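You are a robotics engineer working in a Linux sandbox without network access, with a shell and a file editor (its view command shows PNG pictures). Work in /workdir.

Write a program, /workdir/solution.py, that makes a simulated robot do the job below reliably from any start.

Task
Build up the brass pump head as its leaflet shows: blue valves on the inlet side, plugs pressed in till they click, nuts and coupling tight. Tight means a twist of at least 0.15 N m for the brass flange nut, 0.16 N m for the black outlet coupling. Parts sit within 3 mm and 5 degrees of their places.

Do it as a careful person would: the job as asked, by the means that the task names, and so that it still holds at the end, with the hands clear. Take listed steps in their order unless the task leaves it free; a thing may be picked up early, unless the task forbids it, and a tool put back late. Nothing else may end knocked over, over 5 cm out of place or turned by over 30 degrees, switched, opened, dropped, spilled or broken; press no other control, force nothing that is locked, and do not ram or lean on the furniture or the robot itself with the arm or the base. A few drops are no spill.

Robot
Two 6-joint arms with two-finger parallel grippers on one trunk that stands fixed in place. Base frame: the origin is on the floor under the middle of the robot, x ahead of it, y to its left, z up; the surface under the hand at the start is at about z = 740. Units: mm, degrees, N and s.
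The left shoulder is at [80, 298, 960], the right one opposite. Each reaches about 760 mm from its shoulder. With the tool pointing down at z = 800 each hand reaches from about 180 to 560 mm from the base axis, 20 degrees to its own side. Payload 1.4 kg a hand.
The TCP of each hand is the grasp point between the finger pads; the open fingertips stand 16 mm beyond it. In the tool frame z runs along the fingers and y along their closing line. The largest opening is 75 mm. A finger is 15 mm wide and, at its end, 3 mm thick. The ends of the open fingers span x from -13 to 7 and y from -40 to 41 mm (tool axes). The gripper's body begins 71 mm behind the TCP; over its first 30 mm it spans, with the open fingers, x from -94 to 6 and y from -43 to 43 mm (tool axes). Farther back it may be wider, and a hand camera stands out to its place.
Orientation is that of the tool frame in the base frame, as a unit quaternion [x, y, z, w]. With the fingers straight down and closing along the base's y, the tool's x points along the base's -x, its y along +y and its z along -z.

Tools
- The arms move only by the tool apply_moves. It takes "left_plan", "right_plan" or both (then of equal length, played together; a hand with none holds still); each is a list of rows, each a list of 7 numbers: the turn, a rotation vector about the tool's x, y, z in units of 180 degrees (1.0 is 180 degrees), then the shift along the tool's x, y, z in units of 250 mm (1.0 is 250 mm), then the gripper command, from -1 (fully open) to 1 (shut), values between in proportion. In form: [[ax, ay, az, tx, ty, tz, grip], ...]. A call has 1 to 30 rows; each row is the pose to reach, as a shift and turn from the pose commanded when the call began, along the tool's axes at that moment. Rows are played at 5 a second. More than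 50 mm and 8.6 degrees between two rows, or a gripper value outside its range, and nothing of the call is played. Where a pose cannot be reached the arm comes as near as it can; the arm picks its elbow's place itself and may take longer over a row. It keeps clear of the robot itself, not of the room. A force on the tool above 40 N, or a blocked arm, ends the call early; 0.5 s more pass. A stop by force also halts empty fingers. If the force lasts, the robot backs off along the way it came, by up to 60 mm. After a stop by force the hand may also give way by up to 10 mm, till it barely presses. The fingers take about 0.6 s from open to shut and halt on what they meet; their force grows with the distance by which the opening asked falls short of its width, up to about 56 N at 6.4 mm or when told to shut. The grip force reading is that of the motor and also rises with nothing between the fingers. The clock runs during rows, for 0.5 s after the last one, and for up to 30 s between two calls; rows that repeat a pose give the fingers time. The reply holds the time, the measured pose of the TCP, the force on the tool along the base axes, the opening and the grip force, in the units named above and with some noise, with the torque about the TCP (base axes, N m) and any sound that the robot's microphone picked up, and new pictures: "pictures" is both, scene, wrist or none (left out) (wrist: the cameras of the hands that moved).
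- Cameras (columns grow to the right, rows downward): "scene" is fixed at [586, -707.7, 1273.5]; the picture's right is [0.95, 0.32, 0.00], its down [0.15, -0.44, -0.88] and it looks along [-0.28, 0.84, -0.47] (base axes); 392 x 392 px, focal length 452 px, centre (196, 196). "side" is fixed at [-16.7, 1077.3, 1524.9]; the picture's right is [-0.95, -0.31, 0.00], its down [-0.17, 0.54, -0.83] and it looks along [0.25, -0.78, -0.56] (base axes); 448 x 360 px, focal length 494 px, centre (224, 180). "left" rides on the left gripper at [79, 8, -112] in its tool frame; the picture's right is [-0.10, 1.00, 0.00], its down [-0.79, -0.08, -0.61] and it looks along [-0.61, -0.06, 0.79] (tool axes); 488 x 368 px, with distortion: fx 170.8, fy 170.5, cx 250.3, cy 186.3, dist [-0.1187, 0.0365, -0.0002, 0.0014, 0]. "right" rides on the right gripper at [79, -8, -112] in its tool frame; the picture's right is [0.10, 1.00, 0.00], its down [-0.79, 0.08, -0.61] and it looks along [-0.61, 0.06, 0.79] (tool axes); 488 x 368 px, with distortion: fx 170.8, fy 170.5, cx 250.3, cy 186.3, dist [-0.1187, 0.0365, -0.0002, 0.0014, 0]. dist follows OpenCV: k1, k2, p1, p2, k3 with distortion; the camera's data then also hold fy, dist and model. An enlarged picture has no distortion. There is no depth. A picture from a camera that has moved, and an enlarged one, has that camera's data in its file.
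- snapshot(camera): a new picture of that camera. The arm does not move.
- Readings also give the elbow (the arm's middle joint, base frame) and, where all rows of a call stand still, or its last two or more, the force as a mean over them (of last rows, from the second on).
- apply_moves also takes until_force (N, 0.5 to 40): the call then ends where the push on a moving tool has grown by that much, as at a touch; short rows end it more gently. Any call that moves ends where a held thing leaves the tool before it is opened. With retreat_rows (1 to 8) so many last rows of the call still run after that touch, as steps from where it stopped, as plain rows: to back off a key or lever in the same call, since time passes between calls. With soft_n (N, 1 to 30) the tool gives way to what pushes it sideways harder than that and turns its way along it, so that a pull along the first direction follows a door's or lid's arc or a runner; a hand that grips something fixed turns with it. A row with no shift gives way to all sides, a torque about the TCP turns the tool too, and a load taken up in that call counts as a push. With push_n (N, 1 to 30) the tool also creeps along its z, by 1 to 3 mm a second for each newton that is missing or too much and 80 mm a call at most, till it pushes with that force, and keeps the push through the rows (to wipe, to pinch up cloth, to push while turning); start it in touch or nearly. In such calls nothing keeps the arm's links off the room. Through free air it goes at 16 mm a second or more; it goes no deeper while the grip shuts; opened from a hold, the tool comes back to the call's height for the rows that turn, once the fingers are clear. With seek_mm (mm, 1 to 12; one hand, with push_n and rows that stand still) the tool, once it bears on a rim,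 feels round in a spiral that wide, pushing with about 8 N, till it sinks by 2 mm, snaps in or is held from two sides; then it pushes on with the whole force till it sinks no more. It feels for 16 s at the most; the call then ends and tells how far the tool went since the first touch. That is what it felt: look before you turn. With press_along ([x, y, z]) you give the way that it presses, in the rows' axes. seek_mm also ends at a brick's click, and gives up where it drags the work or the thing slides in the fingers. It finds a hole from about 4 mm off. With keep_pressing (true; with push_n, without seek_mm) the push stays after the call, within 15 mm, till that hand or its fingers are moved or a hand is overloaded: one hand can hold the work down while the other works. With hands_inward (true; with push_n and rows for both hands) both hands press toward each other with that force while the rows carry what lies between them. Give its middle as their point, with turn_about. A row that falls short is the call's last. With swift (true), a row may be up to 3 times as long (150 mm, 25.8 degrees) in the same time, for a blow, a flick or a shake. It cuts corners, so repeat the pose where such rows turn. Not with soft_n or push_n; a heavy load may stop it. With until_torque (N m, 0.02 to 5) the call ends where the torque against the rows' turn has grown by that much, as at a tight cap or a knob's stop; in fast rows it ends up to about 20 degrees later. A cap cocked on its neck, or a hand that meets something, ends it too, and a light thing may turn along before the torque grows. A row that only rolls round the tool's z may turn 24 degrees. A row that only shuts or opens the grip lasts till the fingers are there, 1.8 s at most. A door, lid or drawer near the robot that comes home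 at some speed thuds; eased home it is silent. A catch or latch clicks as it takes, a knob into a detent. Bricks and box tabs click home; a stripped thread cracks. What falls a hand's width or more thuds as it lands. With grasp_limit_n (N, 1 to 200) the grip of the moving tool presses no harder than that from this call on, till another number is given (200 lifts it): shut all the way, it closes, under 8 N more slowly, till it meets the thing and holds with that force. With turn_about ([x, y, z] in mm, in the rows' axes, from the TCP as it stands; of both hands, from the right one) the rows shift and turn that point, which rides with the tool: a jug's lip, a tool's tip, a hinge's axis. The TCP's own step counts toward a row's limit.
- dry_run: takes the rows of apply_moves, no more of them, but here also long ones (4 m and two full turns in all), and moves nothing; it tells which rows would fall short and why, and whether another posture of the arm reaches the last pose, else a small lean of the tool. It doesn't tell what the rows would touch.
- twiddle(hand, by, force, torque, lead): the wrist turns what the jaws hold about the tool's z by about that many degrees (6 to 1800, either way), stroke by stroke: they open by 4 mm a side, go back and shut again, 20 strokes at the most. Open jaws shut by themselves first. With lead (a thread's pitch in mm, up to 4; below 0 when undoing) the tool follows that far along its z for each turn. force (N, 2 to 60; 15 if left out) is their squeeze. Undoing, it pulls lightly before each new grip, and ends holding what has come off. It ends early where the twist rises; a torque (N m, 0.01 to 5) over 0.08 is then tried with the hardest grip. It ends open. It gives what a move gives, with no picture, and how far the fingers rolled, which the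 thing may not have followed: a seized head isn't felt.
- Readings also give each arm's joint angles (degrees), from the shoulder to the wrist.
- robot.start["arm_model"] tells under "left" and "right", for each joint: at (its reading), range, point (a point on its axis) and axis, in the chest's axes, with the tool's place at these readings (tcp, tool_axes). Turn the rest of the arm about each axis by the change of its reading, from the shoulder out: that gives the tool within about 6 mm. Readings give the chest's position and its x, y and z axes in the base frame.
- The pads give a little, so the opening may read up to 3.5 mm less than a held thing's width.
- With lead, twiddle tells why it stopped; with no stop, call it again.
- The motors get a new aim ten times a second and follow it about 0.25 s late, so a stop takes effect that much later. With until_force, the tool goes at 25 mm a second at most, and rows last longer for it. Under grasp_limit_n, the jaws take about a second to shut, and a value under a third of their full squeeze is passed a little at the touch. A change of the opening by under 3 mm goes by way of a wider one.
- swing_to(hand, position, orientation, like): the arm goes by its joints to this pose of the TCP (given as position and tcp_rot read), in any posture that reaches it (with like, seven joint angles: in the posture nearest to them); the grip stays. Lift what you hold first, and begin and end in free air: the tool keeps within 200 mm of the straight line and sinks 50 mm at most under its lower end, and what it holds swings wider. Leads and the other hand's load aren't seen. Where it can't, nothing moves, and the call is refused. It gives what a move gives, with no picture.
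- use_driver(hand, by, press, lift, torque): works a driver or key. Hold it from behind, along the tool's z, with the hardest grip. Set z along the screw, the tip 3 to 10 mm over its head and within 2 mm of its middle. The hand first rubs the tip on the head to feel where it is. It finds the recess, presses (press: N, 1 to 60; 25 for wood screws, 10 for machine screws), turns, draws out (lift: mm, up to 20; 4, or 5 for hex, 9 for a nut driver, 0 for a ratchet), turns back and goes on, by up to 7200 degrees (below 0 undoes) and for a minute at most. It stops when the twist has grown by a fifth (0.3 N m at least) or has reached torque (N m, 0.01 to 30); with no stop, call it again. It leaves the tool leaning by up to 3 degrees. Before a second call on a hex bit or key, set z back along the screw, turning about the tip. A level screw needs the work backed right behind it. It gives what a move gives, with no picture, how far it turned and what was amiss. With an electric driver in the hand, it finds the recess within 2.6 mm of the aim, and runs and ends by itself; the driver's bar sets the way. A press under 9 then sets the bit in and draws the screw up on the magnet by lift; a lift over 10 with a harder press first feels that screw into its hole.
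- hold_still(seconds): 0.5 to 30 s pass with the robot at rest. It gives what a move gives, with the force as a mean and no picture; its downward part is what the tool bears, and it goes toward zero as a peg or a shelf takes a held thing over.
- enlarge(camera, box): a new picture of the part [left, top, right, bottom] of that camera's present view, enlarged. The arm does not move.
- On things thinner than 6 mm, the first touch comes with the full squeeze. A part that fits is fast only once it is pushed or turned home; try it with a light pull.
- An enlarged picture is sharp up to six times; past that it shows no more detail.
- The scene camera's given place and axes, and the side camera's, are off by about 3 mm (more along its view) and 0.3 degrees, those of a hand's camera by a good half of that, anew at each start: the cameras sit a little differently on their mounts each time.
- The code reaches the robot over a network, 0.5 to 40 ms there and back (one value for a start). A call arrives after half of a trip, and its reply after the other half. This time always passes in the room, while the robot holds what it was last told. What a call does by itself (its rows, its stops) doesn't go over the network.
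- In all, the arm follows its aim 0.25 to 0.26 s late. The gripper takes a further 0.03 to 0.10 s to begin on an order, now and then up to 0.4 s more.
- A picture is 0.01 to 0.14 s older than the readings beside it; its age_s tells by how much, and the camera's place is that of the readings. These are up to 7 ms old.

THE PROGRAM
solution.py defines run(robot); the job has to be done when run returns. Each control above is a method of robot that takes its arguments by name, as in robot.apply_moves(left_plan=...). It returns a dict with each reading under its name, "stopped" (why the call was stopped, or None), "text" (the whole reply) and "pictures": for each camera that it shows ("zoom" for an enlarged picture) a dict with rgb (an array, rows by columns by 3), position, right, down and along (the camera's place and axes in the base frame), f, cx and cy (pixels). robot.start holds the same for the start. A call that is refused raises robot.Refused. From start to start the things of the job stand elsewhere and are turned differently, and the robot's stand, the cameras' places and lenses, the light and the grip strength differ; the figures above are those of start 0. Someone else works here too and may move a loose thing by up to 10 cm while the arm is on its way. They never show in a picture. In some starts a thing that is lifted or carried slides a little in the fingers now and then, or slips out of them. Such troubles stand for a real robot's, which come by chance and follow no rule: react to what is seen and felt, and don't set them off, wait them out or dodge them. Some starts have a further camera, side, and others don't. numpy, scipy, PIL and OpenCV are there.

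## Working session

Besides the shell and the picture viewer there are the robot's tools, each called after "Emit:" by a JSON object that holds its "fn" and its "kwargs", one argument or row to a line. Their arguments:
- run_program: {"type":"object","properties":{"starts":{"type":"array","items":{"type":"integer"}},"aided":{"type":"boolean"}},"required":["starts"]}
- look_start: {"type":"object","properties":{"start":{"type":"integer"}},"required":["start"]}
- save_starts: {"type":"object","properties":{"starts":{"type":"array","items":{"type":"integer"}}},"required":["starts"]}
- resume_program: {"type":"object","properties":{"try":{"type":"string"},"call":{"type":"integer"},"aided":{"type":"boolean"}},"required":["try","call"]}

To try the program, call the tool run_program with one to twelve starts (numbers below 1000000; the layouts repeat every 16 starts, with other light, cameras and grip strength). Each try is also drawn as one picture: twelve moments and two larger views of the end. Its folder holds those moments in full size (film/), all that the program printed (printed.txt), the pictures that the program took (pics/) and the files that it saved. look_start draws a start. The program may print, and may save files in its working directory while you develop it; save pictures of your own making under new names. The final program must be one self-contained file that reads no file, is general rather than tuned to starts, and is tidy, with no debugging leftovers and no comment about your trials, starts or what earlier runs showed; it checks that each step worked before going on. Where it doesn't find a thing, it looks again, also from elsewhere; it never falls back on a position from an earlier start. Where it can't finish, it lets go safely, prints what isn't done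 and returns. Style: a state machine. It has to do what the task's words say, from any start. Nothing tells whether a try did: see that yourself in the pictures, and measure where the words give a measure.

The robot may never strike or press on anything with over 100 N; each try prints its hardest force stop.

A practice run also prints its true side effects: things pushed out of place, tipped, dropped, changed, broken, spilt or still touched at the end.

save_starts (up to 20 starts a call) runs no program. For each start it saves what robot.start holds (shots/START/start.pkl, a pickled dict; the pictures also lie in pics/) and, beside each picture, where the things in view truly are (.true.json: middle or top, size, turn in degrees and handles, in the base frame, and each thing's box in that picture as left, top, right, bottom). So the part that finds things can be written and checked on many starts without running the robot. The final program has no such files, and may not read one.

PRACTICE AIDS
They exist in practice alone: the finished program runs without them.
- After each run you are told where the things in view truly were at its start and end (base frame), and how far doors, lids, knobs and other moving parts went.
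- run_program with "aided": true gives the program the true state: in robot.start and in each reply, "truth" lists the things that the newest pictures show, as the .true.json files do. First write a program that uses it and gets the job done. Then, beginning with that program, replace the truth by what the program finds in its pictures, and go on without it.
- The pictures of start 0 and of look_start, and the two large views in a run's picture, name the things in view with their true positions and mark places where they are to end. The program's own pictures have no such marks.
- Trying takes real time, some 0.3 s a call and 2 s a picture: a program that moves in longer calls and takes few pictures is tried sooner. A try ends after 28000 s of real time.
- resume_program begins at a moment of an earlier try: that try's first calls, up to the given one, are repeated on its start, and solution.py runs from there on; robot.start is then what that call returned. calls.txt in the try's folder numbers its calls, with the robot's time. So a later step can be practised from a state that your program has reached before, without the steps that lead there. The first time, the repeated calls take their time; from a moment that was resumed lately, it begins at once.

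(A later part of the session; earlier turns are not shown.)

Emit:
{"fn": "run_program", "kwargs": {
  "starts": [183,185,186,187,232,189,191,193,201,202,203,215]
}}

```text
start 183: the program ran to its end; ended at 2355 s after 1476 calls; force stops 0; side effects: none; picture: runs/035_start183/film.png
truly, at the start (base frame, mm): blue check valve middle [465.0, 192.0, 755.0], turned -1.0 degrees; blue check valve middle [436.0, 54.0, 755.0], turned 158.0 degrees; blue check valve middle [506.0, 110.0, 755.0], turned -76.0 degrees; black valve cover middle [380.0, -72.0, 756.0], turned -90.0 degrees; red check valve middle [340.0, 156.0, 755.0], turned 157.0 degrees; red check valve middle [642.0, 131.0, 755.0], turned 77.0 degrees; red check valve middle [321.0, -150.0, 755.0], turned 13.0 degrees; black valve cover middle [430.0, -82.0, 756.0], turned -90.0 degrees; large jetter middle [360.0, -325.0, 753.0], turned -178.0 degrees; valve plug middle [431.0, 103.0, 750.0], turned -130.0 degrees; valve plug middle [691.0, 15.0, 750.0], turned 86.0 degrees; valve plug middle [364.0, 68.0, 750.0], turned 61.0 degrees; brass flange nut middle [584.0, -280.0, 747.0], turned 48.0 degrees; brass flange nut middle [679.0, -183.0, 747.0], turned 23.0 degrees; valve plug middle [688.0, 234.0, 750.0], turned 63.0 degrees; valve plug middle [396.0, 176.0, 750.0], turned 43.0 degrees
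truly, at the end (base frame, mm): blue check valve middle [528.0, -24.0, 789.0], turned -33.0 degrees; blue check valve middle [528.0, -110.0, 789.0], turned 129.0 degrees; blue check valve middle [528.0, -67.0, 789.0], turned -81.0 degrees; black valve cover middle [582.0, -67.0, 812.0], turned -90.0 degrees; red check valve middle [582.0, -25.0, 789.0], turned 113.0 degrees; red check valve middle [582.0, -110.0, 789.0], turned 47.0 degrees; red check valve middle [582.0, -68.0, 789.0], turned -15.0 degrees; black valve cover middle [527.0, -68.0, 812.0], turned 90.0 degrees; large jetter middle [555.0, -195.0, 811.0], turned -163.0 degrees; valve plug middle [528.0, -67.0, 798.0], turned -155.0 degrees; valve plug middle [528.0, -110.0, 798.0], turned 69.0 degrees; valve plug middle [528.0, -24.0, 798.0], turned 60.0 degrees; brass flange nut middle [528.0, -143.0, 823.0], turned 116.0 degrees; brass flange nut middle [528.0, 9.0, 823.0], turned -91.0 degrees; valve plug middle [582.0, -24.0, 798.0], turned -2.0 degrees; valve plug middle [582.0, -67.0, 798.0], turned 28.0 degrees
SCREW: the fingers didn't close on the nut
The pump head is built up.

start 185: the program ran to its end; ended at 2218 s after 1217 calls; force stops 0; side effects: none; picture: runs/035_start185/film.png
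truly, at the start (base frame, mm): blue check valve middle [532.0, 166.0, 755.0], turned -62.0 degrees; blue check valve middle [524.0, 29.0, 755.0], turned -133.0 degrees; blue check valve middle [542.0, 84.0, 755.0], turned 57.0 degrees; black valve cover middle [205.0, -82.0, 752.0], turned -86.0 degrees; red check valve middle [299.0, 172.0, 755.0], turned 12.0 degrees; red check valve middle [277.0, 360.0, 755.0], turned 80.0 degrees; red check valve middle [191.0, 347.0, 755.0], turned 73.0 degrees; black valve cover middle [296.0, 18.0, 756.0], turned -87.0 degrees; large jetter middle [348.0, -152.0, 753.0], turned -60.0 degrees; valve plug middle [522.0, 245.0, 750.0], turned -11.0 degrees; valve plug middle [381.0, 267.0, 750.0], turned 145.0 degrees; valve plug middle [422.0, 368.0, 750.0], turned -49.0 degrees; brass flange nut middle [282.0, -200.0, 747.0], turned 23.0 degrees; brass flange nut middle [486.0, -241.0, 747.0], turned 175.0 degrees; valve plug middle [223.0, 122.0, 750.0], turned -21.0 degrees; valve plug middle [214.0, 185.0, 750.0], turned 67.0 degrees
truly, at the end (base frame, mm): blue check valve middle [377.0, 75.0, 789.0], turned -106.0 degrees; blue check valve middle [378.0, -10.0, 789.0], turned -163.0 degrees; blue check valve middle [377.0, 32.0, 789.0], turned 43.0 degrees; black valve cover middle [431.0, 32.0, 812.0], turned -90.0 degrees; red check valve middle [432.0, -10.0, 789.0], turned 42.0 degrees; red check valve middle [432.0, 33.0, 789.0], turned 6.0 degrees; red check valve middle [432.0, 75.0, 789.0], turned -29.0 degrees; black valve cover middle [377.0, 32.0, 812.0], turned -90.0 degrees; large jetter middle [405.0, -95.0, 811.0], turned -75.0 degrees; valve plug middle [432.0, -10.0, 798.0], turned -73.0 degrees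; valve plug middle [378.0, 75.0, 798.0], turned 130.0 degrees; valve plug middle [432.0, 75.0, 798.0], turned 132.0 degrees; brass flange nut middle [378.0, -43.0, 823.0], turned 29.0 degrees; brass flange nut middle [378.0, 109.0, 823.0], turned 155.0 degrees; valve plug middle [378.0, 33.0, 798.0], turned -53.0 degrees; valve plug middle [432.0, 32.0, 798.0], turned 157.0 degrees
GRASP: the fingers didn't close on the cover
The pump head is built up.

start 186: the program ran to its end; ended at 2093 s after 1233 calls; force stops 0; side effects: none; picture: runs/035_start186/film.png
truly, at the start (base frame, mm): blue check valve middle [269.0, 255.0, 755.0], turned -7.0 degrees; blue check valve middle [544.0, 381.0, 755.0], turned 26.0 degrees; blue check valve middle [656.0, 217.0, 755.0], turned 6.0 degrees; black valve cover middle [291.0, 13.0, 753.0], turned -85.0 degrees; red check valve middle [430.0, 242.0, 755.0], turned -42.0 degrees; red check valve middle [511.0, 210.0, 755.0], turned 159.0 degrees; red check valve middle [402.0, 298.0, 755.0], turned 55.0 degrees; black valve cover middle [390.0, -1.0, 756.0], turned -86.0 degrees; large jetter middle [385.0, -151.0, 753.0], turned -103.0 degrees; valve plug middle [599.0, 193.0, 750.0], turned -76.0 degrees; valve plug middle [620.0, 126.0, 750.0], turned -110.0 degrees; valve plug middle [521.0, 324.0, 750.0], turned 7.0 degrees; brass flange nut middle [590.0, -261.0, 747.0], turned -47.0 degrees; brass flange nut middle [332.0, -214.0, 747.0], turned -59.0 degrees; valve plug middle [676.0, 388.0, 750.0], turned 129.0 degrees; valve plug middle [469.0, 333.0, 750.0], turned 156.0 degrees
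truly, at the end (base frame, mm): blue check valve middle [478.0, 32.0, 789.0], turned 42.0 degrees; blue check valve middle [478.0, 75.0, 789.0], turned -32.0 degrees; blue check valve middle [478.0, -11.0, 789.0], turned -35.0 degrees; black valve cover middle [531.0, 33.0, 812.0], turned -90.0 degrees; red check valve middle [532.0, 33.0, 789.0], turned -54.0 degrees; red check valve middle [532.0, -11.0, 789.0], turned 142.0 degrees; red check valve middle [532.0, 76.0, 789.0], turned 27.0 degrees; black valve cover middle [477.0, 33.0, 812.0], turned -90.0 degrees; large jetter middle [504.0, -95.0, 811.0], turned -111.0 degrees; valve plug middle [478.0, 75.0, 798.0], turned -148.0 degrees; valve plug middle [478.0, -11.0, 798.0], turned -156.0 degrees; valve plug middle [532.0, -10.0, 798.0], turned -48.0 degrees; brass flange nut middle [532.0, -44.0, 823.0], turned -30.0 degrees; brass flange nut middle [532.0, 108.0, 823.0], turned -96.0 degrees; valve plug middle [532.0, 75.0, 798.0], turned 35.0 degrees; valve plug middle [478.0, 32.0, 798.0], turned -11.0 degrees
APPROACH: the blue valve doesn't lie as it did
The pump head is built up.

start 187: the program ran to its end; ended at 1911 s after 1113 calls; force stops 0; side effects: none; picture: runs/035_start187/film.png
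truly, at the start (base frame, mm): blue check valve middle [471.0, 196.0, 755.0], turned 129.0 degrees; blue check valve middle [394.0, 317.0, 755.0], turned 69.0 degrees; blue check valve middle [373.0, 78.0, 755.0], turned -28.0 degrees; black valve cover middle [320.0, -32.0, 756.0], turned -90.0 degrees; red check valve middle [271.0, -32.0, 755.0], turned -7.0 degrees; red check valve middle [323.0, 109.0, 755.0], turned -21.0 degrees; red check valve middle [610.0, 21.0, 755.0], turned -161.0 degrees; black valve cover middle [378.0, -56.0, 756.0], turned -91.0 degrees; large jetter middle [270.0, -295.0, 753.0], turned -121.0 degrees; valve plug middle [568.0, 145.0, 750.0], turned -100.0 degrees; valve plug middle [292.0, 246.0, 750.0], turned -122.0 degrees; valve plug middle [376.0, 140.0, 750.0], turned -112.0 degrees; brass flange nut middle [388.0, -241.0, 747.0], turned -72.0 degrees; brass flange nut middle [277.0, -163.0, 747.0], turned 85.0 degrees; valve plug middle [514.0, 357.0, 750.0], turned 164.0 degrees; valve plug middle [417.0, 267.0, 750.0], turned -7.0 degrees
truly, at the end (base frame, mm): blue check valve middle [478.0, -17.0, 789.0], turned 115.0 degrees; blue check valve middle [478.0, 26.0, 789.0], turned 38.0 degrees; blue check valve middle [478.0, -61.0, 789.0], turned -29.0 degrees; black valve cover middle [531.0, -17.0, 812.0], turned -90.0 degrees; red check valve middle [532.0, 26.0, 789.0], turned -36.0 degrees; red check valve middle [532.0, -17.0, 789.0], turned -50.0 degrees; red check valve middle [532.0, -60.0, 789.0], turned -175.0 degrees; black valve cover middle [477.0, -17.0, 812.0], turned -90.0 degrees; large jetter middle [505.0, -146.0, 811.0], turned -2.0 degrees; valve plug middle [478.0, -60.0, 798.0], turned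 -130.0 degrees; valve plug middle [532.0, -17.0, 798.0], turned -152.0 degrees; valve plug middle [478.0, -17.0, 798.0], turned -126.0 degrees; brass flange nut middle [478.0, -93.0, 823.0], turned 170.0 degrees; brass flange nut middle [478.0, 59.0, 823.0], turned 85.0 degrees; valve plug middle [532.0, 26.0, 798.0], turned 104.0 degrees; valve plug middle [478.0, 26.0, 798.0], turned -65.0 degrees
APPROACH: the plug doesn't lie as it did
The pump head is built up.

start 232: the program ran to its end; ended at 2474 s after 1506 calls; force stops 0; side effects: none; picture: runs/035_start232/film.png
truly, at the start (base frame, mm): blue check valve middle [315.0, -8.0, 755.0], turned 14.0 degrees; blue check valve middle [316.0, 265.0, 755.0], turned -114.0 degrees; blue check valve middle [356.0, -47.0, 755.0], turned 11.0 degrees; black valve cover middle [426.0, -44.0, 756.0], turned -45.0 degrees; red check valve middle [545.0, 351.0, 755.0], turned -156.0 degrees; red check valve middle [486.0, 368.0, 755.0], turned 133.0 degrees; red check valve middle [520.0, 298.0, 755.0], turned -172.0 degrees; black valve cover middle [470.0, 1.0, 756.0], turned -45.0 degrees; large jetter middle [612.0, -115.0, 753.0], turned 167.0 degrees; valve plug middle [386.0, 227.0, 750.0], turned 11.0 degrees; valve plug middle [351.0, 354.0, 750.0], turned -72.0 degrees; valve plug middle [412.0, 343.0, 750.0], turned -145.0 degrees; brass flange nut middle [660.0, -215.0, 747.0], turned 41.0 degrees; brass flange nut middle [503.0, -154.0, 747.0], turned 20.0 degrees; valve plug middle [377.0, 88.0, 750.0], turned -105.0 degrees; valve plug middle [266.0, 167.0, 750.0], turned -139.0 degrees
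truly, at the end (base frame, mm): blue check valve middle [527.0, 78.0, 789.0], turned 28.0 degrees; blue check valve middle [497.0, 109.0, 789.0], turned -112.0 degrees; blue check valve middle [558.0, 48.0, 789.0], turned 42.0 degrees; black valve cover middle [565.0, 116.0, 812.0], turned -45.0 degrees; red check valve middle [565.0, 116.0, 789.0], turned 172.0 degrees; red check valve middle [535.0, 147.0, 789.0], turned 85.0 degrees; red check valve middle [596.0, 86.0, 789.0], turned 158.0 degrees; black valve cover middle [527.0, 78.0, 812.0], turned -45.0 degrees; valve plug middle [497.0, 109.0, 798.0], turned -3.0 degrees; valve plug middle [535.0, 147.0, 798.0], turned -102.0 degrees; valve plug middle [596.0, 86.0, 798.0], turned -174.0 degrees; brass flange nut middle [619.0, 63.0, 823.0], turned -179.0 degrees; brass flange nut middle [581.0, 24.0, 823.0], turned 31.0 degrees; valve plug middle [558.0, 48.0, 798.0], turned -104.0 degrees; valve plug middle [565.0, 116.0, 798.0], turned -80.0 degrees; valve plug middle [527.0, 78.0, 798.0], turned -47.0 degrees
CARRY: the right arm was stopped: stopped in row 14 (right hand): the held thing left the tool; the commanded pose is now the measured one
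The pump head is built up.

start 189: the program ran to its end; ended at 2006 s after 1228 calls; force stops 0; side effects: none; picture: runs/035_start189/film.png
truly, at the start (base frame, mm): blue check valve middle [435.0, 230.0, 755.0], turned 12.0 degrees; blue check valve middle [518.0, 3.0, 755.0], turned 116.0 degrees; blue check valve middle [228.0, 119.0, 755.0], turned 119.0 degrees; black valve cover middle [202.0, -111.0, 756.0], turned -97.0 degrees; red check valve middle [389.0, 46.0, 755.0], turned -43.0 degrees; red check valve middle [280.0, 40.0, 755.0], turned 178.0 degrees; red check valve middle [175.0, 162.0, 755.0], turned 42.0 degrees; black valve cover middle [285.0, -141.0, 756.0], turned -95.0 degrees; large jetter middle [373.0, -365.0, 753.0], turned 82.0 degrees; valve plug middle [300.0, 132.0, 750.0], turned 84.0 degrees; valve plug middle [489.0, -120.0, 750.0], turned 29.0 degrees; valve plug middle [339.0, 80.0, 750.0], turned 71.0 degrees; brass flange nut middle [531.0, -206.0, 747.0], turned -22.0 degrees; brass flange nut middle [455.0, -352.0, 747.0], turned 78.0 degrees; valve plug middle [492.0, 55.0, 750.0], turned -77.0 degrees; valve plug middle [431.0, 122.0, 750.0], turned 145.0 degrees
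truly, at the end (base frame, mm): blue check valve middle [378.0, -74.0, 789.0], turned -34.0 degrees; blue check valve middle [378.0, -161.0, 789.0], turned 82.0 degrees; blue check valve middle [378.0, -118.0, 789.0], turned 75.0 degrees; black valve cover middle [431.0, -117.0, 812.0], turned 90.0 degrees; red check valve middle [432.0, -161.0, 789.0], turned -164.0 degrees; red check valve middle [432.0, -117.0, 789.0], turned 161.0 degrees; red check valve middle [432.0, -75.0, 789.0], turned -108.0 degrees; black valve cover middle [377.0, -117.0, 812.0], turned -90.0 degrees; large jetter middle [405.0, -246.0, 811.0], turned 59.0 degrees; valve plug middle [432.0, -74.0, 798.0], turned 85.0 degrees; valve plug middle [378.0, -161.0, 798.0], turned 89.0 degrees; valve plug middle [378.0, -75.0, 798.0], turned 84.0 degrees; brass flange nut middle [378.0, -194.0, 823.0], turned 74.0 degrees; brass flange nut middle [432.0, -193.0, 823.0], turned 50.0 degrees; valve plug middle [432.0, -160.0, 798.0], turned -107.0 degrees; valve plug middle [432.0, -117.0, 798.0], turned 132.0 degrees
The pump head is built up.

start 191: the program ran to its end; ended at 818 s after 548 calls; force stops 0; side effects: none; picture: runs/035_start191/film.png
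truly, at the start (base frame, mm): blue check valve middle [454.0, 222.0, 755.0], turned 20.0 degrees; blue check valve middle [496.0, 140.0, 755.0], turned -171.0 degrees; blue check valve middle [275.0, 159.0, 755.0], turned 153.0 degrees; black valve cover middle [192.0, -155.0, 754.0], turned -78.0 degrees; red check valve middle [281.0, 221.0, 755.0], turned -55.0 degrees; red check valve middle [513.0, -39.0, 755.0], turned -163.0 degrees; red check valve middle [214.0, 7.0, 755.0], turned -90.0 degrees; black valve cover middle [282.0, -142.0, 756.0], turned -81.0 degrees; large jetter middle [284.0, -402.0, 753.0], turned -13.0 degrees; valve plug middle [292.0, 87.0, 750.0], turned -118.0 degrees; valve plug middle [590.0, 112.0, 750.0], turned -152.0 degrees; valve plug middle [348.0, 55.0, 750.0], turned 162.0 degrees; brass flange nut middle [462.0, -369.0, 747.0], turned -4.0 degrees; brass flange nut middle [205.0, -422.0, 747.0], turned -39.0 degrees; valve plug middle [522.0, -90.0, 750.0], turned -51.0 degrees; valve plug middle [279.0, 19.0, 750.0], turned 151.0 degrees
truly, at the end (base frame, mm): blue check valve middle [378.0, -75.0, 789.0], turned -29.0 degrees; blue check valve middle [378.0, -161.0, 789.0], turned 136.0 degrees; blue check valve middle [378.0, -117.0, 789.0], turned 107.0 degrees; black valve cover middle [160.0, -163.0, 744.0], turned -92.0 degrees; red check valve middle [432.0, -74.0, 789.0], turned -101.0 degrees; red check valve middle [432.0, -161.0, 789.0], turned -176.0 degrees; red check valve middle [432.0, -118.0, 789.0], turned -73.0 degrees; black valve cover middle [377.0, -118.0, 813.0], turned -90.0 degrees; large jetter middle [284.0, -402.0, 753.0], turned -13.0 degrees; valve plug middle [378.0, -74.0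, 799.0], turned -118.0 degrees; valve plug middle [432.0, -74.0, 798.0], turned 158.0 degrees; valve plug middle [432.0, -117.0, 798.0], turned 153.0 degrees; brass flange nut middle [462.0, -369.0, 747.0], turned -4.0 degrees; brass flange nut middle [205.0, -422.0, 747.0], turned -39.0 degrees; valve plug middle [378.0, -160.0, 798.0], turned -20.0 degrees; valve plug middle [378.0, -117.0, 798.0], turned 121.0 degrees
APPROACH: the plug doesn't lie as it did
GRASP: the fingers didn't close on the cover
No cover can be taken.
No cover can be taken.
No cover can be taken.
No cover can be taken.
Not done: 1 x cover
Not done: 4 x nut
Not done: 1 x jetter
Not done: 1 x coupling

start 193: the program ran to its end; ended at 1989 s after 1164 calls; force stops 0; side effects: none; picture: runs/035_start193/film.png
truly, at the start (base frame, mm): blue check valve middle [292.0, 180.0, 755.0], turned -65.0 degrees; blue check valve middle [507.0, 234.0, 755.0], turned 75.0 degrees; blue check valve middle [629.0, 142.0, 755.0], turned -62.0 degrees; black valve cover middle [288.0, 3.0, 752.0], turned -86.0 degrees; red check valve middle [557.0, 194.0, 755.0], turned 131.0 degrees; red check valve middle [622.0, 375.0, 755.0], turned -159.0 degrees; red check valve middle [390.0, 154.0, 755.0], turned -58.0 degrees; black valve cover middle [374.0, 16.0, 756.0], turned -82.0 degrees; large jetter middle [532.0, -195.0, 753.0], turned -74.0 degrees; valve plug middle [682.0, 302.0, 750.0], turned -109.0 degrees; valve plug middle [333.0, 248.0, 750.0], turned -141.0 degrees; valve plug middle [621.0, 42.0, 750.0], turned -143.0 degrees; brass flange nut middle [448.0, -194.0, 747.0], turned -160.0 degrees; brass flange nut middle [325.0, -132.0, 747.0], turned 69.0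 degrees; valve plug middle [484.0, 348.0, 750.0], turned -165.0 degrees; valve plug middle [277.0, 344.0, 750.0], turned -129.0 degrees
truly, at the end (base frame, mm): blue check valve middle [478.0, 75.0, 789.0], turned -48.0 degrees; blue check valve middle [478.0, 33.0, 789.0], turned 44.0 degrees; blue check valve middle [478.0, -10.0, 789.0], turned -78.0 degrees; black valve cover middle [531.0, 33.0, 812.0], turned 90.0 degrees; red check valve middle [532.0, -11.0, 789.0], turned 117.0 degrees; red check valve middle [532.0, 75.0, 789.0], turned 166.0 degrees; red check valve middle [532.0, 32.0, 789.0], turned -74.0 degrees; black valve cover middle [477.0, 33.0, 812.0], turned -90.0 degrees; large jetter middle [505.0, -95.0, 811.0], turned -59.0 degrees; valve plug middle [532.0, -10.0, 798.0], turned -153.0 degrees; valve plug middle [478.0, 75.0, 798.0], turned 174.0 degrees; valve plug middle [478.0, -11.0, 798.0], turned -128.0 degrees; brass flange nut middle [532.0, -43.0, 823.0], turned -46.0 degrees; brass flange nut middle [478.0, 108.0, 823.0], turned 40.0 degrees; valve plug middle [532.0, 33.0, 798.0], turned 150.0 degrees; valve plug middle [532.0, 76.0, 798.0], turned 97.0 degrees
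The pump head is built up.

start 201: the program ran to its end; ended at 1889 s after 1060 calls; force stops 0; side effects: none; picture: runs/035_start201/film.png
truly, at the start (base frame, mm): blue check valve middle [532.0, 167.0, 755.0], turned -62.0 degrees; blue check valve middle [524.0, 30.0, 755.0], turned -133.0 degrees; blue check valve middle [542.0, 84.0, 755.0], turned 57.0 degrees; black valve cover middle [205.0, -82.0, 752.0], turned -86.0 degrees; red check valve middle [299.0, 172.0, 755.0], turned 12.0 degrees; red check valve middle [277.0, 360.0, 755.0], turned 80.0 degrees; red check valve middle [191.0, 347.0, 755.0], turned 73.0 degrees; black valve cover middle [296.0, 18.0, 756.0], turned -87.0 degrees; large jetter middle [348.0, -152.0, 753.0], turned -60.0 degrees; valve plug middle [522.0, 245.0, 750.0], turned -11.0 degrees; valve plug middle [381.0, 267.0, 750.0], turned 145.0 degrees; valve plug middle [422.0, 368.0, 750.0], turned -49.0 degrees; brass flange nut middle [282.0, -199.0, 747.0], turned 23.0 degrees; brass flange nut middle [486.0, -241.0, 747.0], turned 176.0 degrees; valve plug middle [223.0, 122.0, 750.0], turned -21.0 degrees; valve plug middle [214.0, 185.0, 750.0], turned 67.0 degrees
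truly, at the end (base frame, mm): blue check valve middle [378.0, 76.0, 789.0], turned -90.0 degrees; blue check valve middle [377.0, -11.0, 789.0], turned -163.0 degrees; blue check valve middle [378.0, 33.0, 789.0], turned 34.0 degrees; black valve cover middle [431.0, 32.0, 812.0], turned -90.0 degrees; red check valve middle [432.0, -10.0, 789.0], turned -17.0 degrees; red check valve middle [432.0, 32.0, 789.0], turned 8.0 degrees; red check valve middle [432.0, 76.0, 789.0], turned -29.0 degrees; black valve cover middle [377.0, 33.0, 812.0], turned -90.0 degrees; large jetter middle [405.0, -95.0, 811.0], turned -76.0 degrees; valve plug middle [432.0, -10.0, 798.0], turned -73.0 degrees; valve plug middle [378.0, 76.0, 798.0], turned 130.0 degrees; valve plug middle [432.0, 76.0, 798.0], turned -125.0 degrees; brass flange nut middle [378.0, -43.0, 823.0], turned 8.0 degrees; brass flange nut middle [378.0, 109.0, 823.0], turned 156.0 degrees; valve plug middle [378.0, 33.0, 798.0], turned -65.0 degrees; valve plug middle [432.0, 33.0, 798.0], turned 157.0 degrees
CARRY: the left arm was stopped: stopped in row 4 (left hand): the held thing left the tool; the commanded pose is now the measured one
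The pump head is built up.

start 202: the program ran to its end; ended at 2154 s after 1292 calls; force stops 0; side effects: none; picture: runs/035_start202/film.png
truly, at the start (base frame, mm): blue check valve middle [269.0, 255.0, 755.0], turned -7.0 degrees; blue check valve middle [544.0, 381.0, 755.0], turned 26.0 degrees; blue check valve middle [656.0, 217.0, 755.0], turned 6.0 degrees; black valve cover middle [291.0, 13.0, 753.0], turned -85.0 degrees; red check valve middle [430.0, 242.0, 755.0], turned -42.0 degrees; red check valve middle [511.0, 210.0, 755.0], turned 159.0 degrees; red check valve middle [402.0, 298.0, 755.0], turned 55.0 degrees; black valve cover middle [390.0, -1.0, 756.0], turned -86.0 degrees; large jetter middle [385.0, -151.0, 753.0], turned -103.0 degrees; valve plug middle [599.0, 193.0, 750.0], turned -76.0 degrees; valve plug middle [620.0, 126.0, 750.0], turned -110.0 degrees; valve plug middle [521.0, 324.0, 750.0], turned 7.0 degrees; brass flange nut middle [590.0, -261.0, 747.0], turned -47.0 degrees; brass flange nut middle [332.0, -214.0, 747.0], turned -59.0 degrees; valve plug middle [676.0, 388.0, 750.0], turned 129.0 degrees; valve plug middle [469.0, 333.0, 750.0], turned 156.0 degrees
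truly, at the end (base frame, mm): blue check valve middle [478.0, 33.0, 789.0], turned 20.0 degrees; blue check valve middle [478.0, 75.0, 789.0], turned -18.0 degrees; blue check valve middle [478.0, -10.0, 789.0], turned -24.0 degrees; black valve cover middle [531.0, 33.0, 812.0], turned 90.0 degrees; red check valve middle [531.0, 33.0, 789.0], turned -49.0 degrees; red check valve middle [532.0, -10.0, 789.0], turned 127.0 degrees; red check valve middle [532.0, 75.0, 789.0], turned 23.0 degrees; black valve cover middle [477.0, 33.0, 812.0], turned -90.0 degrees; large jetter middle [505.0, -96.0, 811.0], turned -106.0 degrees; valve plug middle [478.0, 75.0, 798.0], turned -65.0 degrees; valve plug middle [478.0, -10.0, 798.0], turned -165.0 degrees; valve plug middle [532.0, -10.0, 798.0], turned -43.0 degrees; brass flange nut middle [532.0, -44.0, 823.0], turned -30.0 degrees; brass flange nut middle [532.0, 108.0, 823.0], turned -95.0 degrees; valve plug middle [532.0, 75.0, 798.0], turned 38.0 degrees; valve plug middle [532.0, 32.0, 798.0], turned 99.0 degrees
GRASP: the fingers didn't close on the blue valve
GRASP: the fingers didn't close on the plug
SCREW: the fingers didn't close on the nut
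SCREW: the fingers didn't close on the nut
The pump head is built up.

start 203: the program ran to its end; ended at 1992 s after 1163 calls; force stops 0; side effects: none; picture: runs/035_start203/film.png
truly, at the start (base frame, mm): blue check valve middle [471.0, 196.0, 755.0], turned 129.0 degrees; blue check valve middle [394.0, 317.0, 755.0], turned 69.0 degrees; blue check valve middle [373.0, 78.0, 755.0], turned -28.0 degrees; black valve cover middle [320.0, -32.0, 756.0], turned -90.0 degrees; red check valve middle [271.0, -32.0, 755.0], turned -7.0 degrees; red check valve middle [323.0, 109.0, 755.0], turned -21.0 degrees; red check valve middle [610.0, 21.0, 755.0], turned -161.0 degrees; black valve cover middle [378.0, -56.0, 756.0], turned -91.0 degrees; large jetter middle [270.0, -295.0, 753.0], turned -121.0 degrees; valve plug middle [568.0, 145.0, 750.0], turned -100.0 degrees; valve plug middle [292.0, 246.0, 750.0], turned -122.0 degrees; valve plug middle [376.0, 140.0, 750.0], turned -112.0 degrees; brass flange nut middle [388.0, -241.0, 747.0], turned -72.0 degrees; brass flange nut middle [277.0, -163.0, 747.0], turned 85.0 degrees; valve plug middle [514.0, 357.0, 750.0], turned 164.0 degrees; valve plug middle [417.0, 267.0, 750.0], turned -7.0 degrees
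truly, at the end (base frame, mm): blue check valve middle [478.0, -18.0, 789.0], turned 111.0 degrees; blue check valve middle [478.0, 26.0, 789.0], turned 40.0 degrees; blue check valve middle [478.0, -61.0, 789.0], turned -38.0 degrees; black valve cover middle [531.0, -17.0, 812.0], turned -90.0 degrees; red check valve middle [532.0, 26.0, 789.0], turned -37.0 degrees; red check valve middle [532.0, -17.0, 789.0], turned -50.0 degrees; red check valve middle [532.0, -60.0, 789.0], turned -173.0 degrees; black valve cover middle [477.0, -18.0, 812.0], turned -90.0 degrees; large jetter middle [505.0, -145.0, 811.0], turned -1.0 degrees; valve plug middle [478.0, -60.0, 798.0], turned -119.0 degrees; valve plug middle [532.0, -17.0, 798.0], turned -151.0 degrees; valve plug middle [478.0, -17.0, 798.0], turned -124.0 degrees; brass flange nut middle [478.0, -93.0, 823.0], turned -97.0 degrees; brass flange nut middle [478.0, 59.0, 823.0], turned 27.0 degrees; valve plug middle [532.0, 26.0, 798.0], turned 105.0 degrees; valve plug middle [478.0, 26.0, 798.0], turned -60.0 degrees
The pump head is built up.

start 215: the program ran to its end; ended at 2166 s after 1333 calls; force stops 0; side effects: none; picture: runs/035_start215/film.png
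truly, at the start (base frame, mm): blue check valve middle [465.0, 192.0, 755.0], turned -1.0 degrees; blue check valve middle [436.0, 54.0, 755.0], turned 158.0 degrees; blue check valve middle [506.0, 110.0, 755.0], turned -76.0 degrees; black valve cover middle [380.0, -72.0, 756.0], turned -90.0 degrees; red check valve middle [340.0, 156.0, 755.0], turned 157.0 degrees; red check valve middle [642.0, 131.0, 755.0], turned 77.0 degrees; red check valve middle [321.0, -150.0, 755.0], turned 13.0 degrees; black valve cover middle [430.0, -82.0, 756.0], turned -90.0 degrees; large jetter middle [360.0, -325.0, 753.0], turned -178.0 degrees; valve plug middle [431.0, 103.0, 750.0], turned -130.0 degrees; valve plug middle [691.0, 15.0, 750.0], turned 86.0 degrees; valve plug middle [364.0, 68.0, 750.0], turned 61.0 degrees; brass flange nut middle [584.0, -280.0, 747.0], turned 48.0 degrees; brass flange nut middle [679.0, -183.0, 747.0], turned 23.0 degrees; valve plug middle [688.0, 234.0, 750.0], turned 63.0 degrees; valve plug middle [396.0, 176.0, 750.0], turned 43.0 degrees
truly, at the end (base frame, mm): blue check valve middle [528.0, -25.0, 789.0], turned -34.0 degrees; blue check valve middle [528.0, -110.0, 789.0], turned 128.0 degrees; blue check valve middle [528.0, -67.0, 789.0], turned -91.0 degrees; black valve cover middle [581.0, -67.0, 812.0], turned -90.0 degrees; red check valve middle [582.0, -24.0, 789.0], turned 106.0 degrees; red check valve middle [582.0, -110.0, 789.0], turned 45.0 degrees; red check valve middle [582.0, -67.0, 789.0], turned -31.0 degrees; black valve cover middle [527.0, -68.0, 812.0], turned 90.0 degrees; large jetter middle [555.0, -195.0, 811.0], turned -162.0 degrees; valve plug middle [528.0, -67.0, 798.0], turned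 -146.0 degrees; valve plug middle [528.0, -110.0, 798.0], turned 72.0 degrees; valve plug middle [528.0, -24.0, 798.0], turned 59.0 degrees; brass flange nut middle [528.0, -143.0, 823.0], turned 123.0 degrees; brass flange nut middle [528.0, 9.0, 823.0], turned -96.0 degrees; valve plug middle [582.0, -24.0, 798.0], turned -10.0 degrees; valve plug middle [582.0, -67.0, 798.0], turned 13.0 degrees
The pump head is built up.
```

```bash
cd /workdir && ./py tools/raw.py 035_start191 190 548 | awk '{print}' | cut -c1-80 | sed 's/  */ /g' | head -120; cat src/i_skills.py
```

```text
233 233
191 269.6s at [499. -34.] w 289 223_zoom.png cam [ 317. -143. 871.]
197 278.3s at [471. -49.] w 240 230_zoom.png cam [ 318. -143. 888.]
200 283.8s at [ 507. -103.] w 319 233_zoom.png cam [ 428. -145. 891.]
201 283.9s at [614. -35.] w 121 234_zoom.png cam [ 428. -145. 891.]
202 285.1s at [526. -87.] w 126 235_zoom.png cam [ 428. -146. 891.]
206 291.9s at [573. -55.] w 115 240_zoom.png cam [ 429. -147. 893.]
208 295.5s at [ 400. -127.] w 246 242_zoom.png cam [ 329. -258. 936.]
210 298.4s at [ 398. -124.] w 226 244_zoom.png cam [ 330. -256. 912.]
222 318.6s at [ 397. -127.] w 210 257_zoom.png cam [ 331. -258. 933.]
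225 323.0s at [276. 9.] w 314 260_zoom.png cam [236. -63. 911.]
226 323.2s at [285. 27.] w 116 261_zoom.png cam [236. -63. 911.]
230 330.2s at [303. 66.] w 114 266_zoom.png cam [238. -62. 911.]
232 332.8s at [ 402. -102.] w 234 268_zoom.png cam [ 300. -168. 950.]
234 335.4s at [403. -96.] w 231 270_zoom.png cam [ 300. -166. 927.]
243 348.7s at [403. -99.] w 212 280_zoom.png cam [ 302. -166. 949.]
245 351.9s at [343. 46.] w 318 282_zoom.png cam [297. -41. 894.]
246 352.1s at [387. 126.] w 113 283_zoom.png cam [298. -41. 894.]
247 353.4s at [353. 64.] w 123 284_zoom.png cam [298. -41. 894.]
250 358.4s at [ 492. -118.] w 590 287_zoom.png cam [ 248. -77. 1044.]
251 358.8s at [344. 52.] w 561 288_zoom.png cam [ 248. -77. 1044.]
254 363.2s at [289. 74.] w 331 291_zoom.png cam [274. -3. 912.]
255 363.4s at [292. 98.] w 123 292_zoom.png cam [274. -3. 912.]
259 370.6s at [306. 150.] w 116 297_zoom.png cam [274. -1. 914.]
261 373.6s at [383. -45.] w 229 299_zoom.png cam [ 361. -168. 952.]
263 376.1s at [383. -38.] w 226 301_zoom.png cam [ 359. -166. 930.]
275 393.6s at [383. -42.] w 208 314_zoom.png cam [ 360. -164. 951.]
280 404.7s at [430. 129.] w 306 319_zoom.png cam [322. 193. 846.]
281 404.9s at [430. 123.] w 127 320_zoom.png cam [323. 193. 846.]
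285 413.2s at [530. 59.] w 125 325_zoom.png cam [323. 193. 850.]
287 417.4s at [ 454. -211.] w 293 327_zoom.png cam [371. -35. 890.]
289 419.9s at [ 463. -223.] w 285 329_zoom.png cam [372. -36. 867.]
300 441.3s at [ 462. -223.] w 282 341_zoom.png cam [370. -34. 868.]
308 451.5s at [ 456. -209.] w 250 349_zoom.png cam [370. -35. 894.]
313 464.5s at [383. 121.] w 329 355_zoom.png cam [326. 18. 875.]
314 464.7s at [391. 133.] w 133 356_zoom.png cam [326. 18. 875.]
319 472.7s at [429. 208.] w 127 361_zoom.png cam [326. 15. 877.]
321 476.1s at [466. -85.] w 268 363_zoom.png cam [ 351. -208. 912.]
323 478.6s at [472. -78.] w 257 365_zoom.png cam [ 351. -206. 890.]
334 495.3s at [465. -87.] w 230 377_zoom.png cam [ 352. -206. 913.]
339 505.5s at [569. 116.] w 315 382_zoom.png cam [465. 147. 871.]
340 505.7s at [586. 114.] w 123 383_zoom.png cam [465. 147. 871.]
344 512.8s at [662. 85.] w 118 388_zoom.png cam [467. 147. 873.]
346 515.8s at [ 450. -116.] w 267 390_zoom.png cam [376. 41. 917.]
348 518.2s at [ 453. -116.] w 248 392_zoom.png cam [379. 44. 894.]
356 530.2s at [ 450. -120.] w 248 400_zoom.png cam [376. 44. 893.]
365 543.4s at [ 448. -112.] w 222 410_zoom.png cam [379. 42. 914.]
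369 553.1s at [ 392. -167.] w 408 414_zoom.png cam [ 240. -177. 1084.]
370 553.6s at [ 285. -149.] w 608 415_zoom.png cam [ 240. -177. 1084.]
371 553.8s at [ 155. -105.] w 437 416_zoom.png cam [ 240. -177. 1084.]
372 554.3s at [ 271. -160.] w 417 417_zoom.png cam [ 240. -177. 1084.]
378 566.4s at [ 277. -174.] w 378 424_zoom.png cam [ 302. -212. 922.]
380 569.4s at [ 386. -132.] w 510 426_zoom.png cam [ 386. -188. 984.]
382 571.7s at [ 387. -133.] w 470 428_zoom.png cam [ 387. -186. 965.]
390 586.7s at [ 384. -133.] w 382 436_zoom.png cam [ 388. -185. 976.]
392 590.5s at [ 440. -176.] w 580 438_zoom.png cam [ 188. -211. 1081.]
393 590.9s at [ 199. -160.] w 601 439_zoom.png cam [ 188. -211. 1081.]
394 591.0s at [ 185. -219.] w 182 440_zoom.png cam [ 188. -211. 1081.]
395 592.2s at [ 174. -162.] w 174 441_zoom.png cam [ 188. -211. 1081.]
396 593.5s at [ 195. -178.] w 414 442_zoom.png cam [ 188. -211. 1081.]
404 613.5s at [ 423. -173.] w 518 451_zoom.png cam [ 175. -207. 1069.]
405 614.0s at [ 199. -161.] w 564 452_zoom.png cam [ 175. -207. 1069.]
406 614.1s at [ 190. -175.] w 395 453_zoom.png cam [ 175. -207. 1069.]
408 619.4s at [407. -57.] w 538 455_zoom.png cam [ 252. -243. 1071.]
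409 619.9s at [ 191. -158.] w 594 456_zoom.png cam [ 252. -243. 1071.]
410 620.0s at [ 159. -160.] w 175 457_zoom.png cam [ 252. -243. 1071.]
411 621.3s at [ 198. -178.] w 426 458_zoom.png cam [ 252. -243. 1071.]
424 653.6s at [ 400. -145.] w 314 472_zoom.png cam [ 174. -259. 1068.]
425 654.0s at [ 222. -245.] w 566 473_zoom.png cam [ 174. -259. 1068.]
426 654.2s at [ 164. -168.] w 414 474_zoom.png cam [ 174. -259. 1068.]
428 660.7s at [405. -58.] w 511 476_zoom.png cam [ 248. -246. 1062.]
429 661.3s at [ 189. -164.] w 578 477_zoom.png cam [ 249. -246. 1062.]
430 661.4s at [ 159. -178.] w 170 478_zoom.png cam [ 249. -246. 1062.]
431 662.8s at [ 195. -182.] w 413 479_zoom.png cam [ 248. -246. 1061.]
441 690.4s at [ 400. -154.] w 343 490_zoom.png cam [ 190. -235. 1068.]
442 691.0s at [ 235. -211.] w 574 491_zoom.png cam [ 190. -235. 1068.]
443 691.1s at [ 156. -174.] w 420 492_zoom.png cam [ 190. -235. 1068.]
445 694.5s at [ 396. -155.] w 328 494_zoom.png cam [ 217. -235. 1067.]
446 695.0s at [ 265. -220.] w 570 495_zoom.png cam [ 217. -235. 1067.]
448 697.6s at [429. -94.] w 569 497_zoom.png cam [ 371. -244. 1039.]
449 697.9s at [ 523. -215.] w 551 498_zoom.png cam [ 371. -244. 1039.]
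451 700.1s at [ 446. -194.] w 359 500_zoom.png cam [ 366. -358. 1040.]
452 700.4s at [ 519. -394.] w 562 501_zoom.png cam [ 366. -358. 1040.]
453 700.5s at [ 420. -432.] w 150 502_zoom.png cam [ 366. -358. 1040.]
455 704.3s at [ 369. -133.] w 484 504_zoom.png cam [ 212. -366. 1067.]
456 704.7s at [ 252. -392.] w 568 505_zoom.png cam [ 212. -366. 1067.]
457 704.9s at [ 368. -511.] w 183 506_zoom.png cam [ 212. -366. 1067.]
458 705.8s at [ 131. -495.] w 224 507_zoom.png cam [ 212. -366. 1067.]
459 707.0s at [ 394. -427.] w 175 508_zoom.png cam [ 212. -366. 1067.]
461 711.2s at [ 456. -178.] w 589 511_zoom.png cam [ 236. -76. 1068.]
462 711.7s at [269. -34.] w 576 512_zoom.png cam [ 235. -76. 1068.]
464 714.2s at [ 561. -112.] w 748 514_zoom.png cam [ 342. -143. 1024.]
465 714.7s at [529. -48.] w 553 515_zoom.png cam [ 342. -142. 1024.]
469 722.8s at [377. -81.] w 552 519_zoom.png cam [ 374. 205. 1041.]
470 723.3s at [514. 154.] w 549 520_zoom.png cam [ 374. 205. 1040.]
471 723.5s at [614. -15.] w 210 521_zoom.png cam [ 374. 205. 1040.]
472 724.6s at [469. 284.] w 151 522_zoom.png cam [ 374. 205. 1041.]
474 728.2s at [ 393. -111.] w 324 524_zoom.png cam [ 224. 190. 1072.]
475 728.5s at [252. 155.] w 583 525_zoom.png cam [ 224. 190. 1072.]
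476 728.6s at [361. 308.] w 202 526_zoom.png cam [ 224. 190. 1072.]
477 729.6s at [273. 300.] w 218 527_zoom.png cam [ 223. 190. 1072.]
478 730.8s at [251. 310.] w 153 528_zoom.png cam [ 223. 190. 1072.]
479 732.0s at [319. 326.] w 211 529_zoom.png cam [ 223. 190. 1072.]
481 737.6s at [406. -97.] w 389 531_zoom.png cam [ 206. 65. 1072.]
482 737.9s at [218. 22.] w 574 532_zoom.png cam [ 206. 65. 1072.]
484 740.5s at [380. -78.] w 480 534_zoom.png cam [ 360. 109. 1041.]
485 740.9s at [484. 23.] w 558 535_zoom.png cam [ 360. 109. 1041.]
487 743.5s at [384. -95.] w 476 537_zoom.png cam [ 334. 233. 1042.]
488 744.0s at [475. 186.] w 551 538_zoom.png cam [ 334. 233. 1042.]
489 744.1s at [449. 293.] w 184 539_zoom.png cam [ 334. 233. 1042.]
491 747.3s at [ 397. -118.] w 318 542_zoom.png cam [ 182. 222. 1071.]
492 747.7s at [215. 189.] w 582 543_zoom.png cam [ 182. 222. 1071.]
493 747.8s at [359. 295.] w 194 544_zoom.png cam [ 182. 222. 1071.]
494 748.6s at [274. 293.] w 186 545_zoom.png cam [ 182. 222. 1071.]
495 749.2s at [232. 320.] w 206 546_zoom.png cam [ 182. 222. 1071.]
496 750.5s at [317. 326.] w 197 547_zoom.png cam [ 182. 222. 1071.]
500 759.9s at [ 402. -162.] w 385 551_zoom.png cam [ 189. -211. 1068.]
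501 760.4s at [ 233. -181.] w 573 552_zoom.png cam [ 189. -211. 1068.]
503 762.7s at [ 412. -132.] w 436 554_zoom.png cam [ 339. -226. 1040.]
504 763.1s at [ 488. -184.] w 552 555_zoom.png cam [ 339. -226. 1040.]
# ----------------------------------------------------------------------------------------------
# Fine work with soft, sticky joints
# ----------------------------------------------------------------------------------------------


def landing_error(arm, held, goal, span):
    """By how much a held part would miss its goal if the shoulder alone lowered it.

    Gives the miss in x, in y and by its heading at the distance span, and how it changes with each joint.
    """
    part = arm.tool @ held
    jacobian = arm.chain.jacobian(arm.q, held.p)
    sinking = np.eye(3) - np.outer(jacobian[:3, SHOULDER], Z) / jacobian[2, SHOULDER]
    return (np.r_[(sinking @ (part.p - goal.p))[:2], span * wrap(part.yaw - goal.yaw, math.pi)],
            np.r_[(sinking @ jacobian[:3])[:2], span * jacobian[5:]])


def trim(arm, held, goal, span, tolerance):
    """Steers a held part over its goal with the wrist; tells whether it got near.

    A joint that has come to rest jumps when it is nudged, so each one backs off and comes up anew.
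    """
    joints = np.array([PITCH, SIDE, ROLL] if span else [PITCH, SIDE])
    lead = np.where(abs(arm.lead) > 0.45 * arm.friction, arm.lead, 0.8 * arm.friction)
    for turns_left in range(5, -1, -1):
        miss, change = landing_error(arm, held, goal, span)
        note("  trim", miss, np.degrees(arm.lead))
        if norm(miss) < tolerance or not turns_left or abs(lead[joints]).max() > 3 * DEG:
            break
        step = np.zeros(6)
        step[joints] = -np.linalg.lstsq(change[:, joints], miss, rcond=None)[0]
        moved = abs(step) * norm(change, axis=0) > 0.5 * tolerance
        aim = np.where(moved, arm.balanced(arm.q + step) + lead, arm.eased)
        back = moved * (2 * lead + np.sign(lead) * (abs(step) + 1.0 * DEG))
        arm.play(aim - np.outer([1, 1, 0.3, 0.15, 0, 0], back))
        lead = np.where(moved, arm.lead, lead)
    return norm(miss) < 3


def sink(arm, point, depth):
    """Lowers a point of the tool by the shoulder alone, while friction holds the other joints."""
    start = arm.eased
    start[SHOULDER] = (arm.balanced(arm.q) + arm.friction)[SHOULDER]
    end = start.copy()
    end[SHOULDER] -= depth / arm.chain.jacobian(arm.q, point)[2, SHOULDER]
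    arm.play(start + np.outer([0, 0.3, 0.6, 0.85, 1, 1], end - start))


def press(arm, point, most):
    """Presses down ever harder with a point of the tool, up to a force; tells whether something clicked."""
    for force in range(4, most + 1, 3):
        if not arm.clicked:
            with suppress(Mishap):    # far out, the robot takes this for a blocked arm
                arm.play(np.linspace(arm.aim, arm.bearing_down(arm.q, point, force), 4)[1:])
            note("  press", force, (arm.tool @ point)[2] - MAT_Z, arm.heard)
    arm.play(np.linspace(arm.aim, arm.eased, 4)[1:])
    return arm.clicked


def bearing_along(arm, tools, point, force):
    """The aims that take the tool through a stack of poses while a point of it presses down."""
    path = arm.calibration.joints(tools)
    ways = np.clip(np.gradient(path, axis=0) / (0.15 * DEG), -1, 1) * (np.arange(6) != SHOULDER)
    return arm.bearing_down(path, point, force) + arm.chain.friction(path) * ways


def sway(arm, point, way):
    """Bears down lightly with a point of the tool, and urges it to and fro."""
    shifts = np.outer(np.r_[np.linspace(0, 12, 7), np.linspace(8, -10, 7), 0], way)
    arm.play(bearing_along(arm, arm.tool.shifted(shifts), point, 2))


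def turned_about(tool, pivot, angle):
    """The tool turned clockwise about the upright through pivot."""
    return Pose(pivot) @ spin(Z, -angle) @ Pose(-pivot) @ tool


def stroke(arm, pivot, angle, pitch):
    """Screws on what the fingers hold by an angle, bearing down lightly; tells whether it resisted."""
    angles = np.linspace(0, angle, max(math.ceil(angle / (7.5 * DEG)), 1) + 1)
    tools = turned_about(arm.tool, pivot, angles).shifted(np.outer(-angles * pitch / (2 * math.pi), Z))
    aims = bearing_along(arm, tools, arm.tool.inv @ pivot, 1.5)
    return any(arm.play(part, until_torque=0.3) or arm.torque[2] > 0.27
               for part in np.array_split(aims, math.ceil(len(aims) / 14)))


def wrench(arm, pivot, angle, torque):
    """Turns what the fingers hold in small steps, by an angle at most; tells whether it came to bear this torque."""
    lead = 3 * DEG
    for _ in range(80):
        before = arm.tool
        arm.play([arm.calibration.joints(turned_about(before, pivot, lead)) + BALANCE] * 2)
        note("  TW", angle / DEG, lead / DEG, arm.width, arm.torque[2], arm.tool.p[2] - pivot[2])
        angle += (arm.tool @ before.inv).yaw
        lead = min(lead + 0.5 * DEG, 5 * DEG)
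        if arm.torque[2] >= torque or angle < 0:
            break
    return arm.torque[2] >= torque
```

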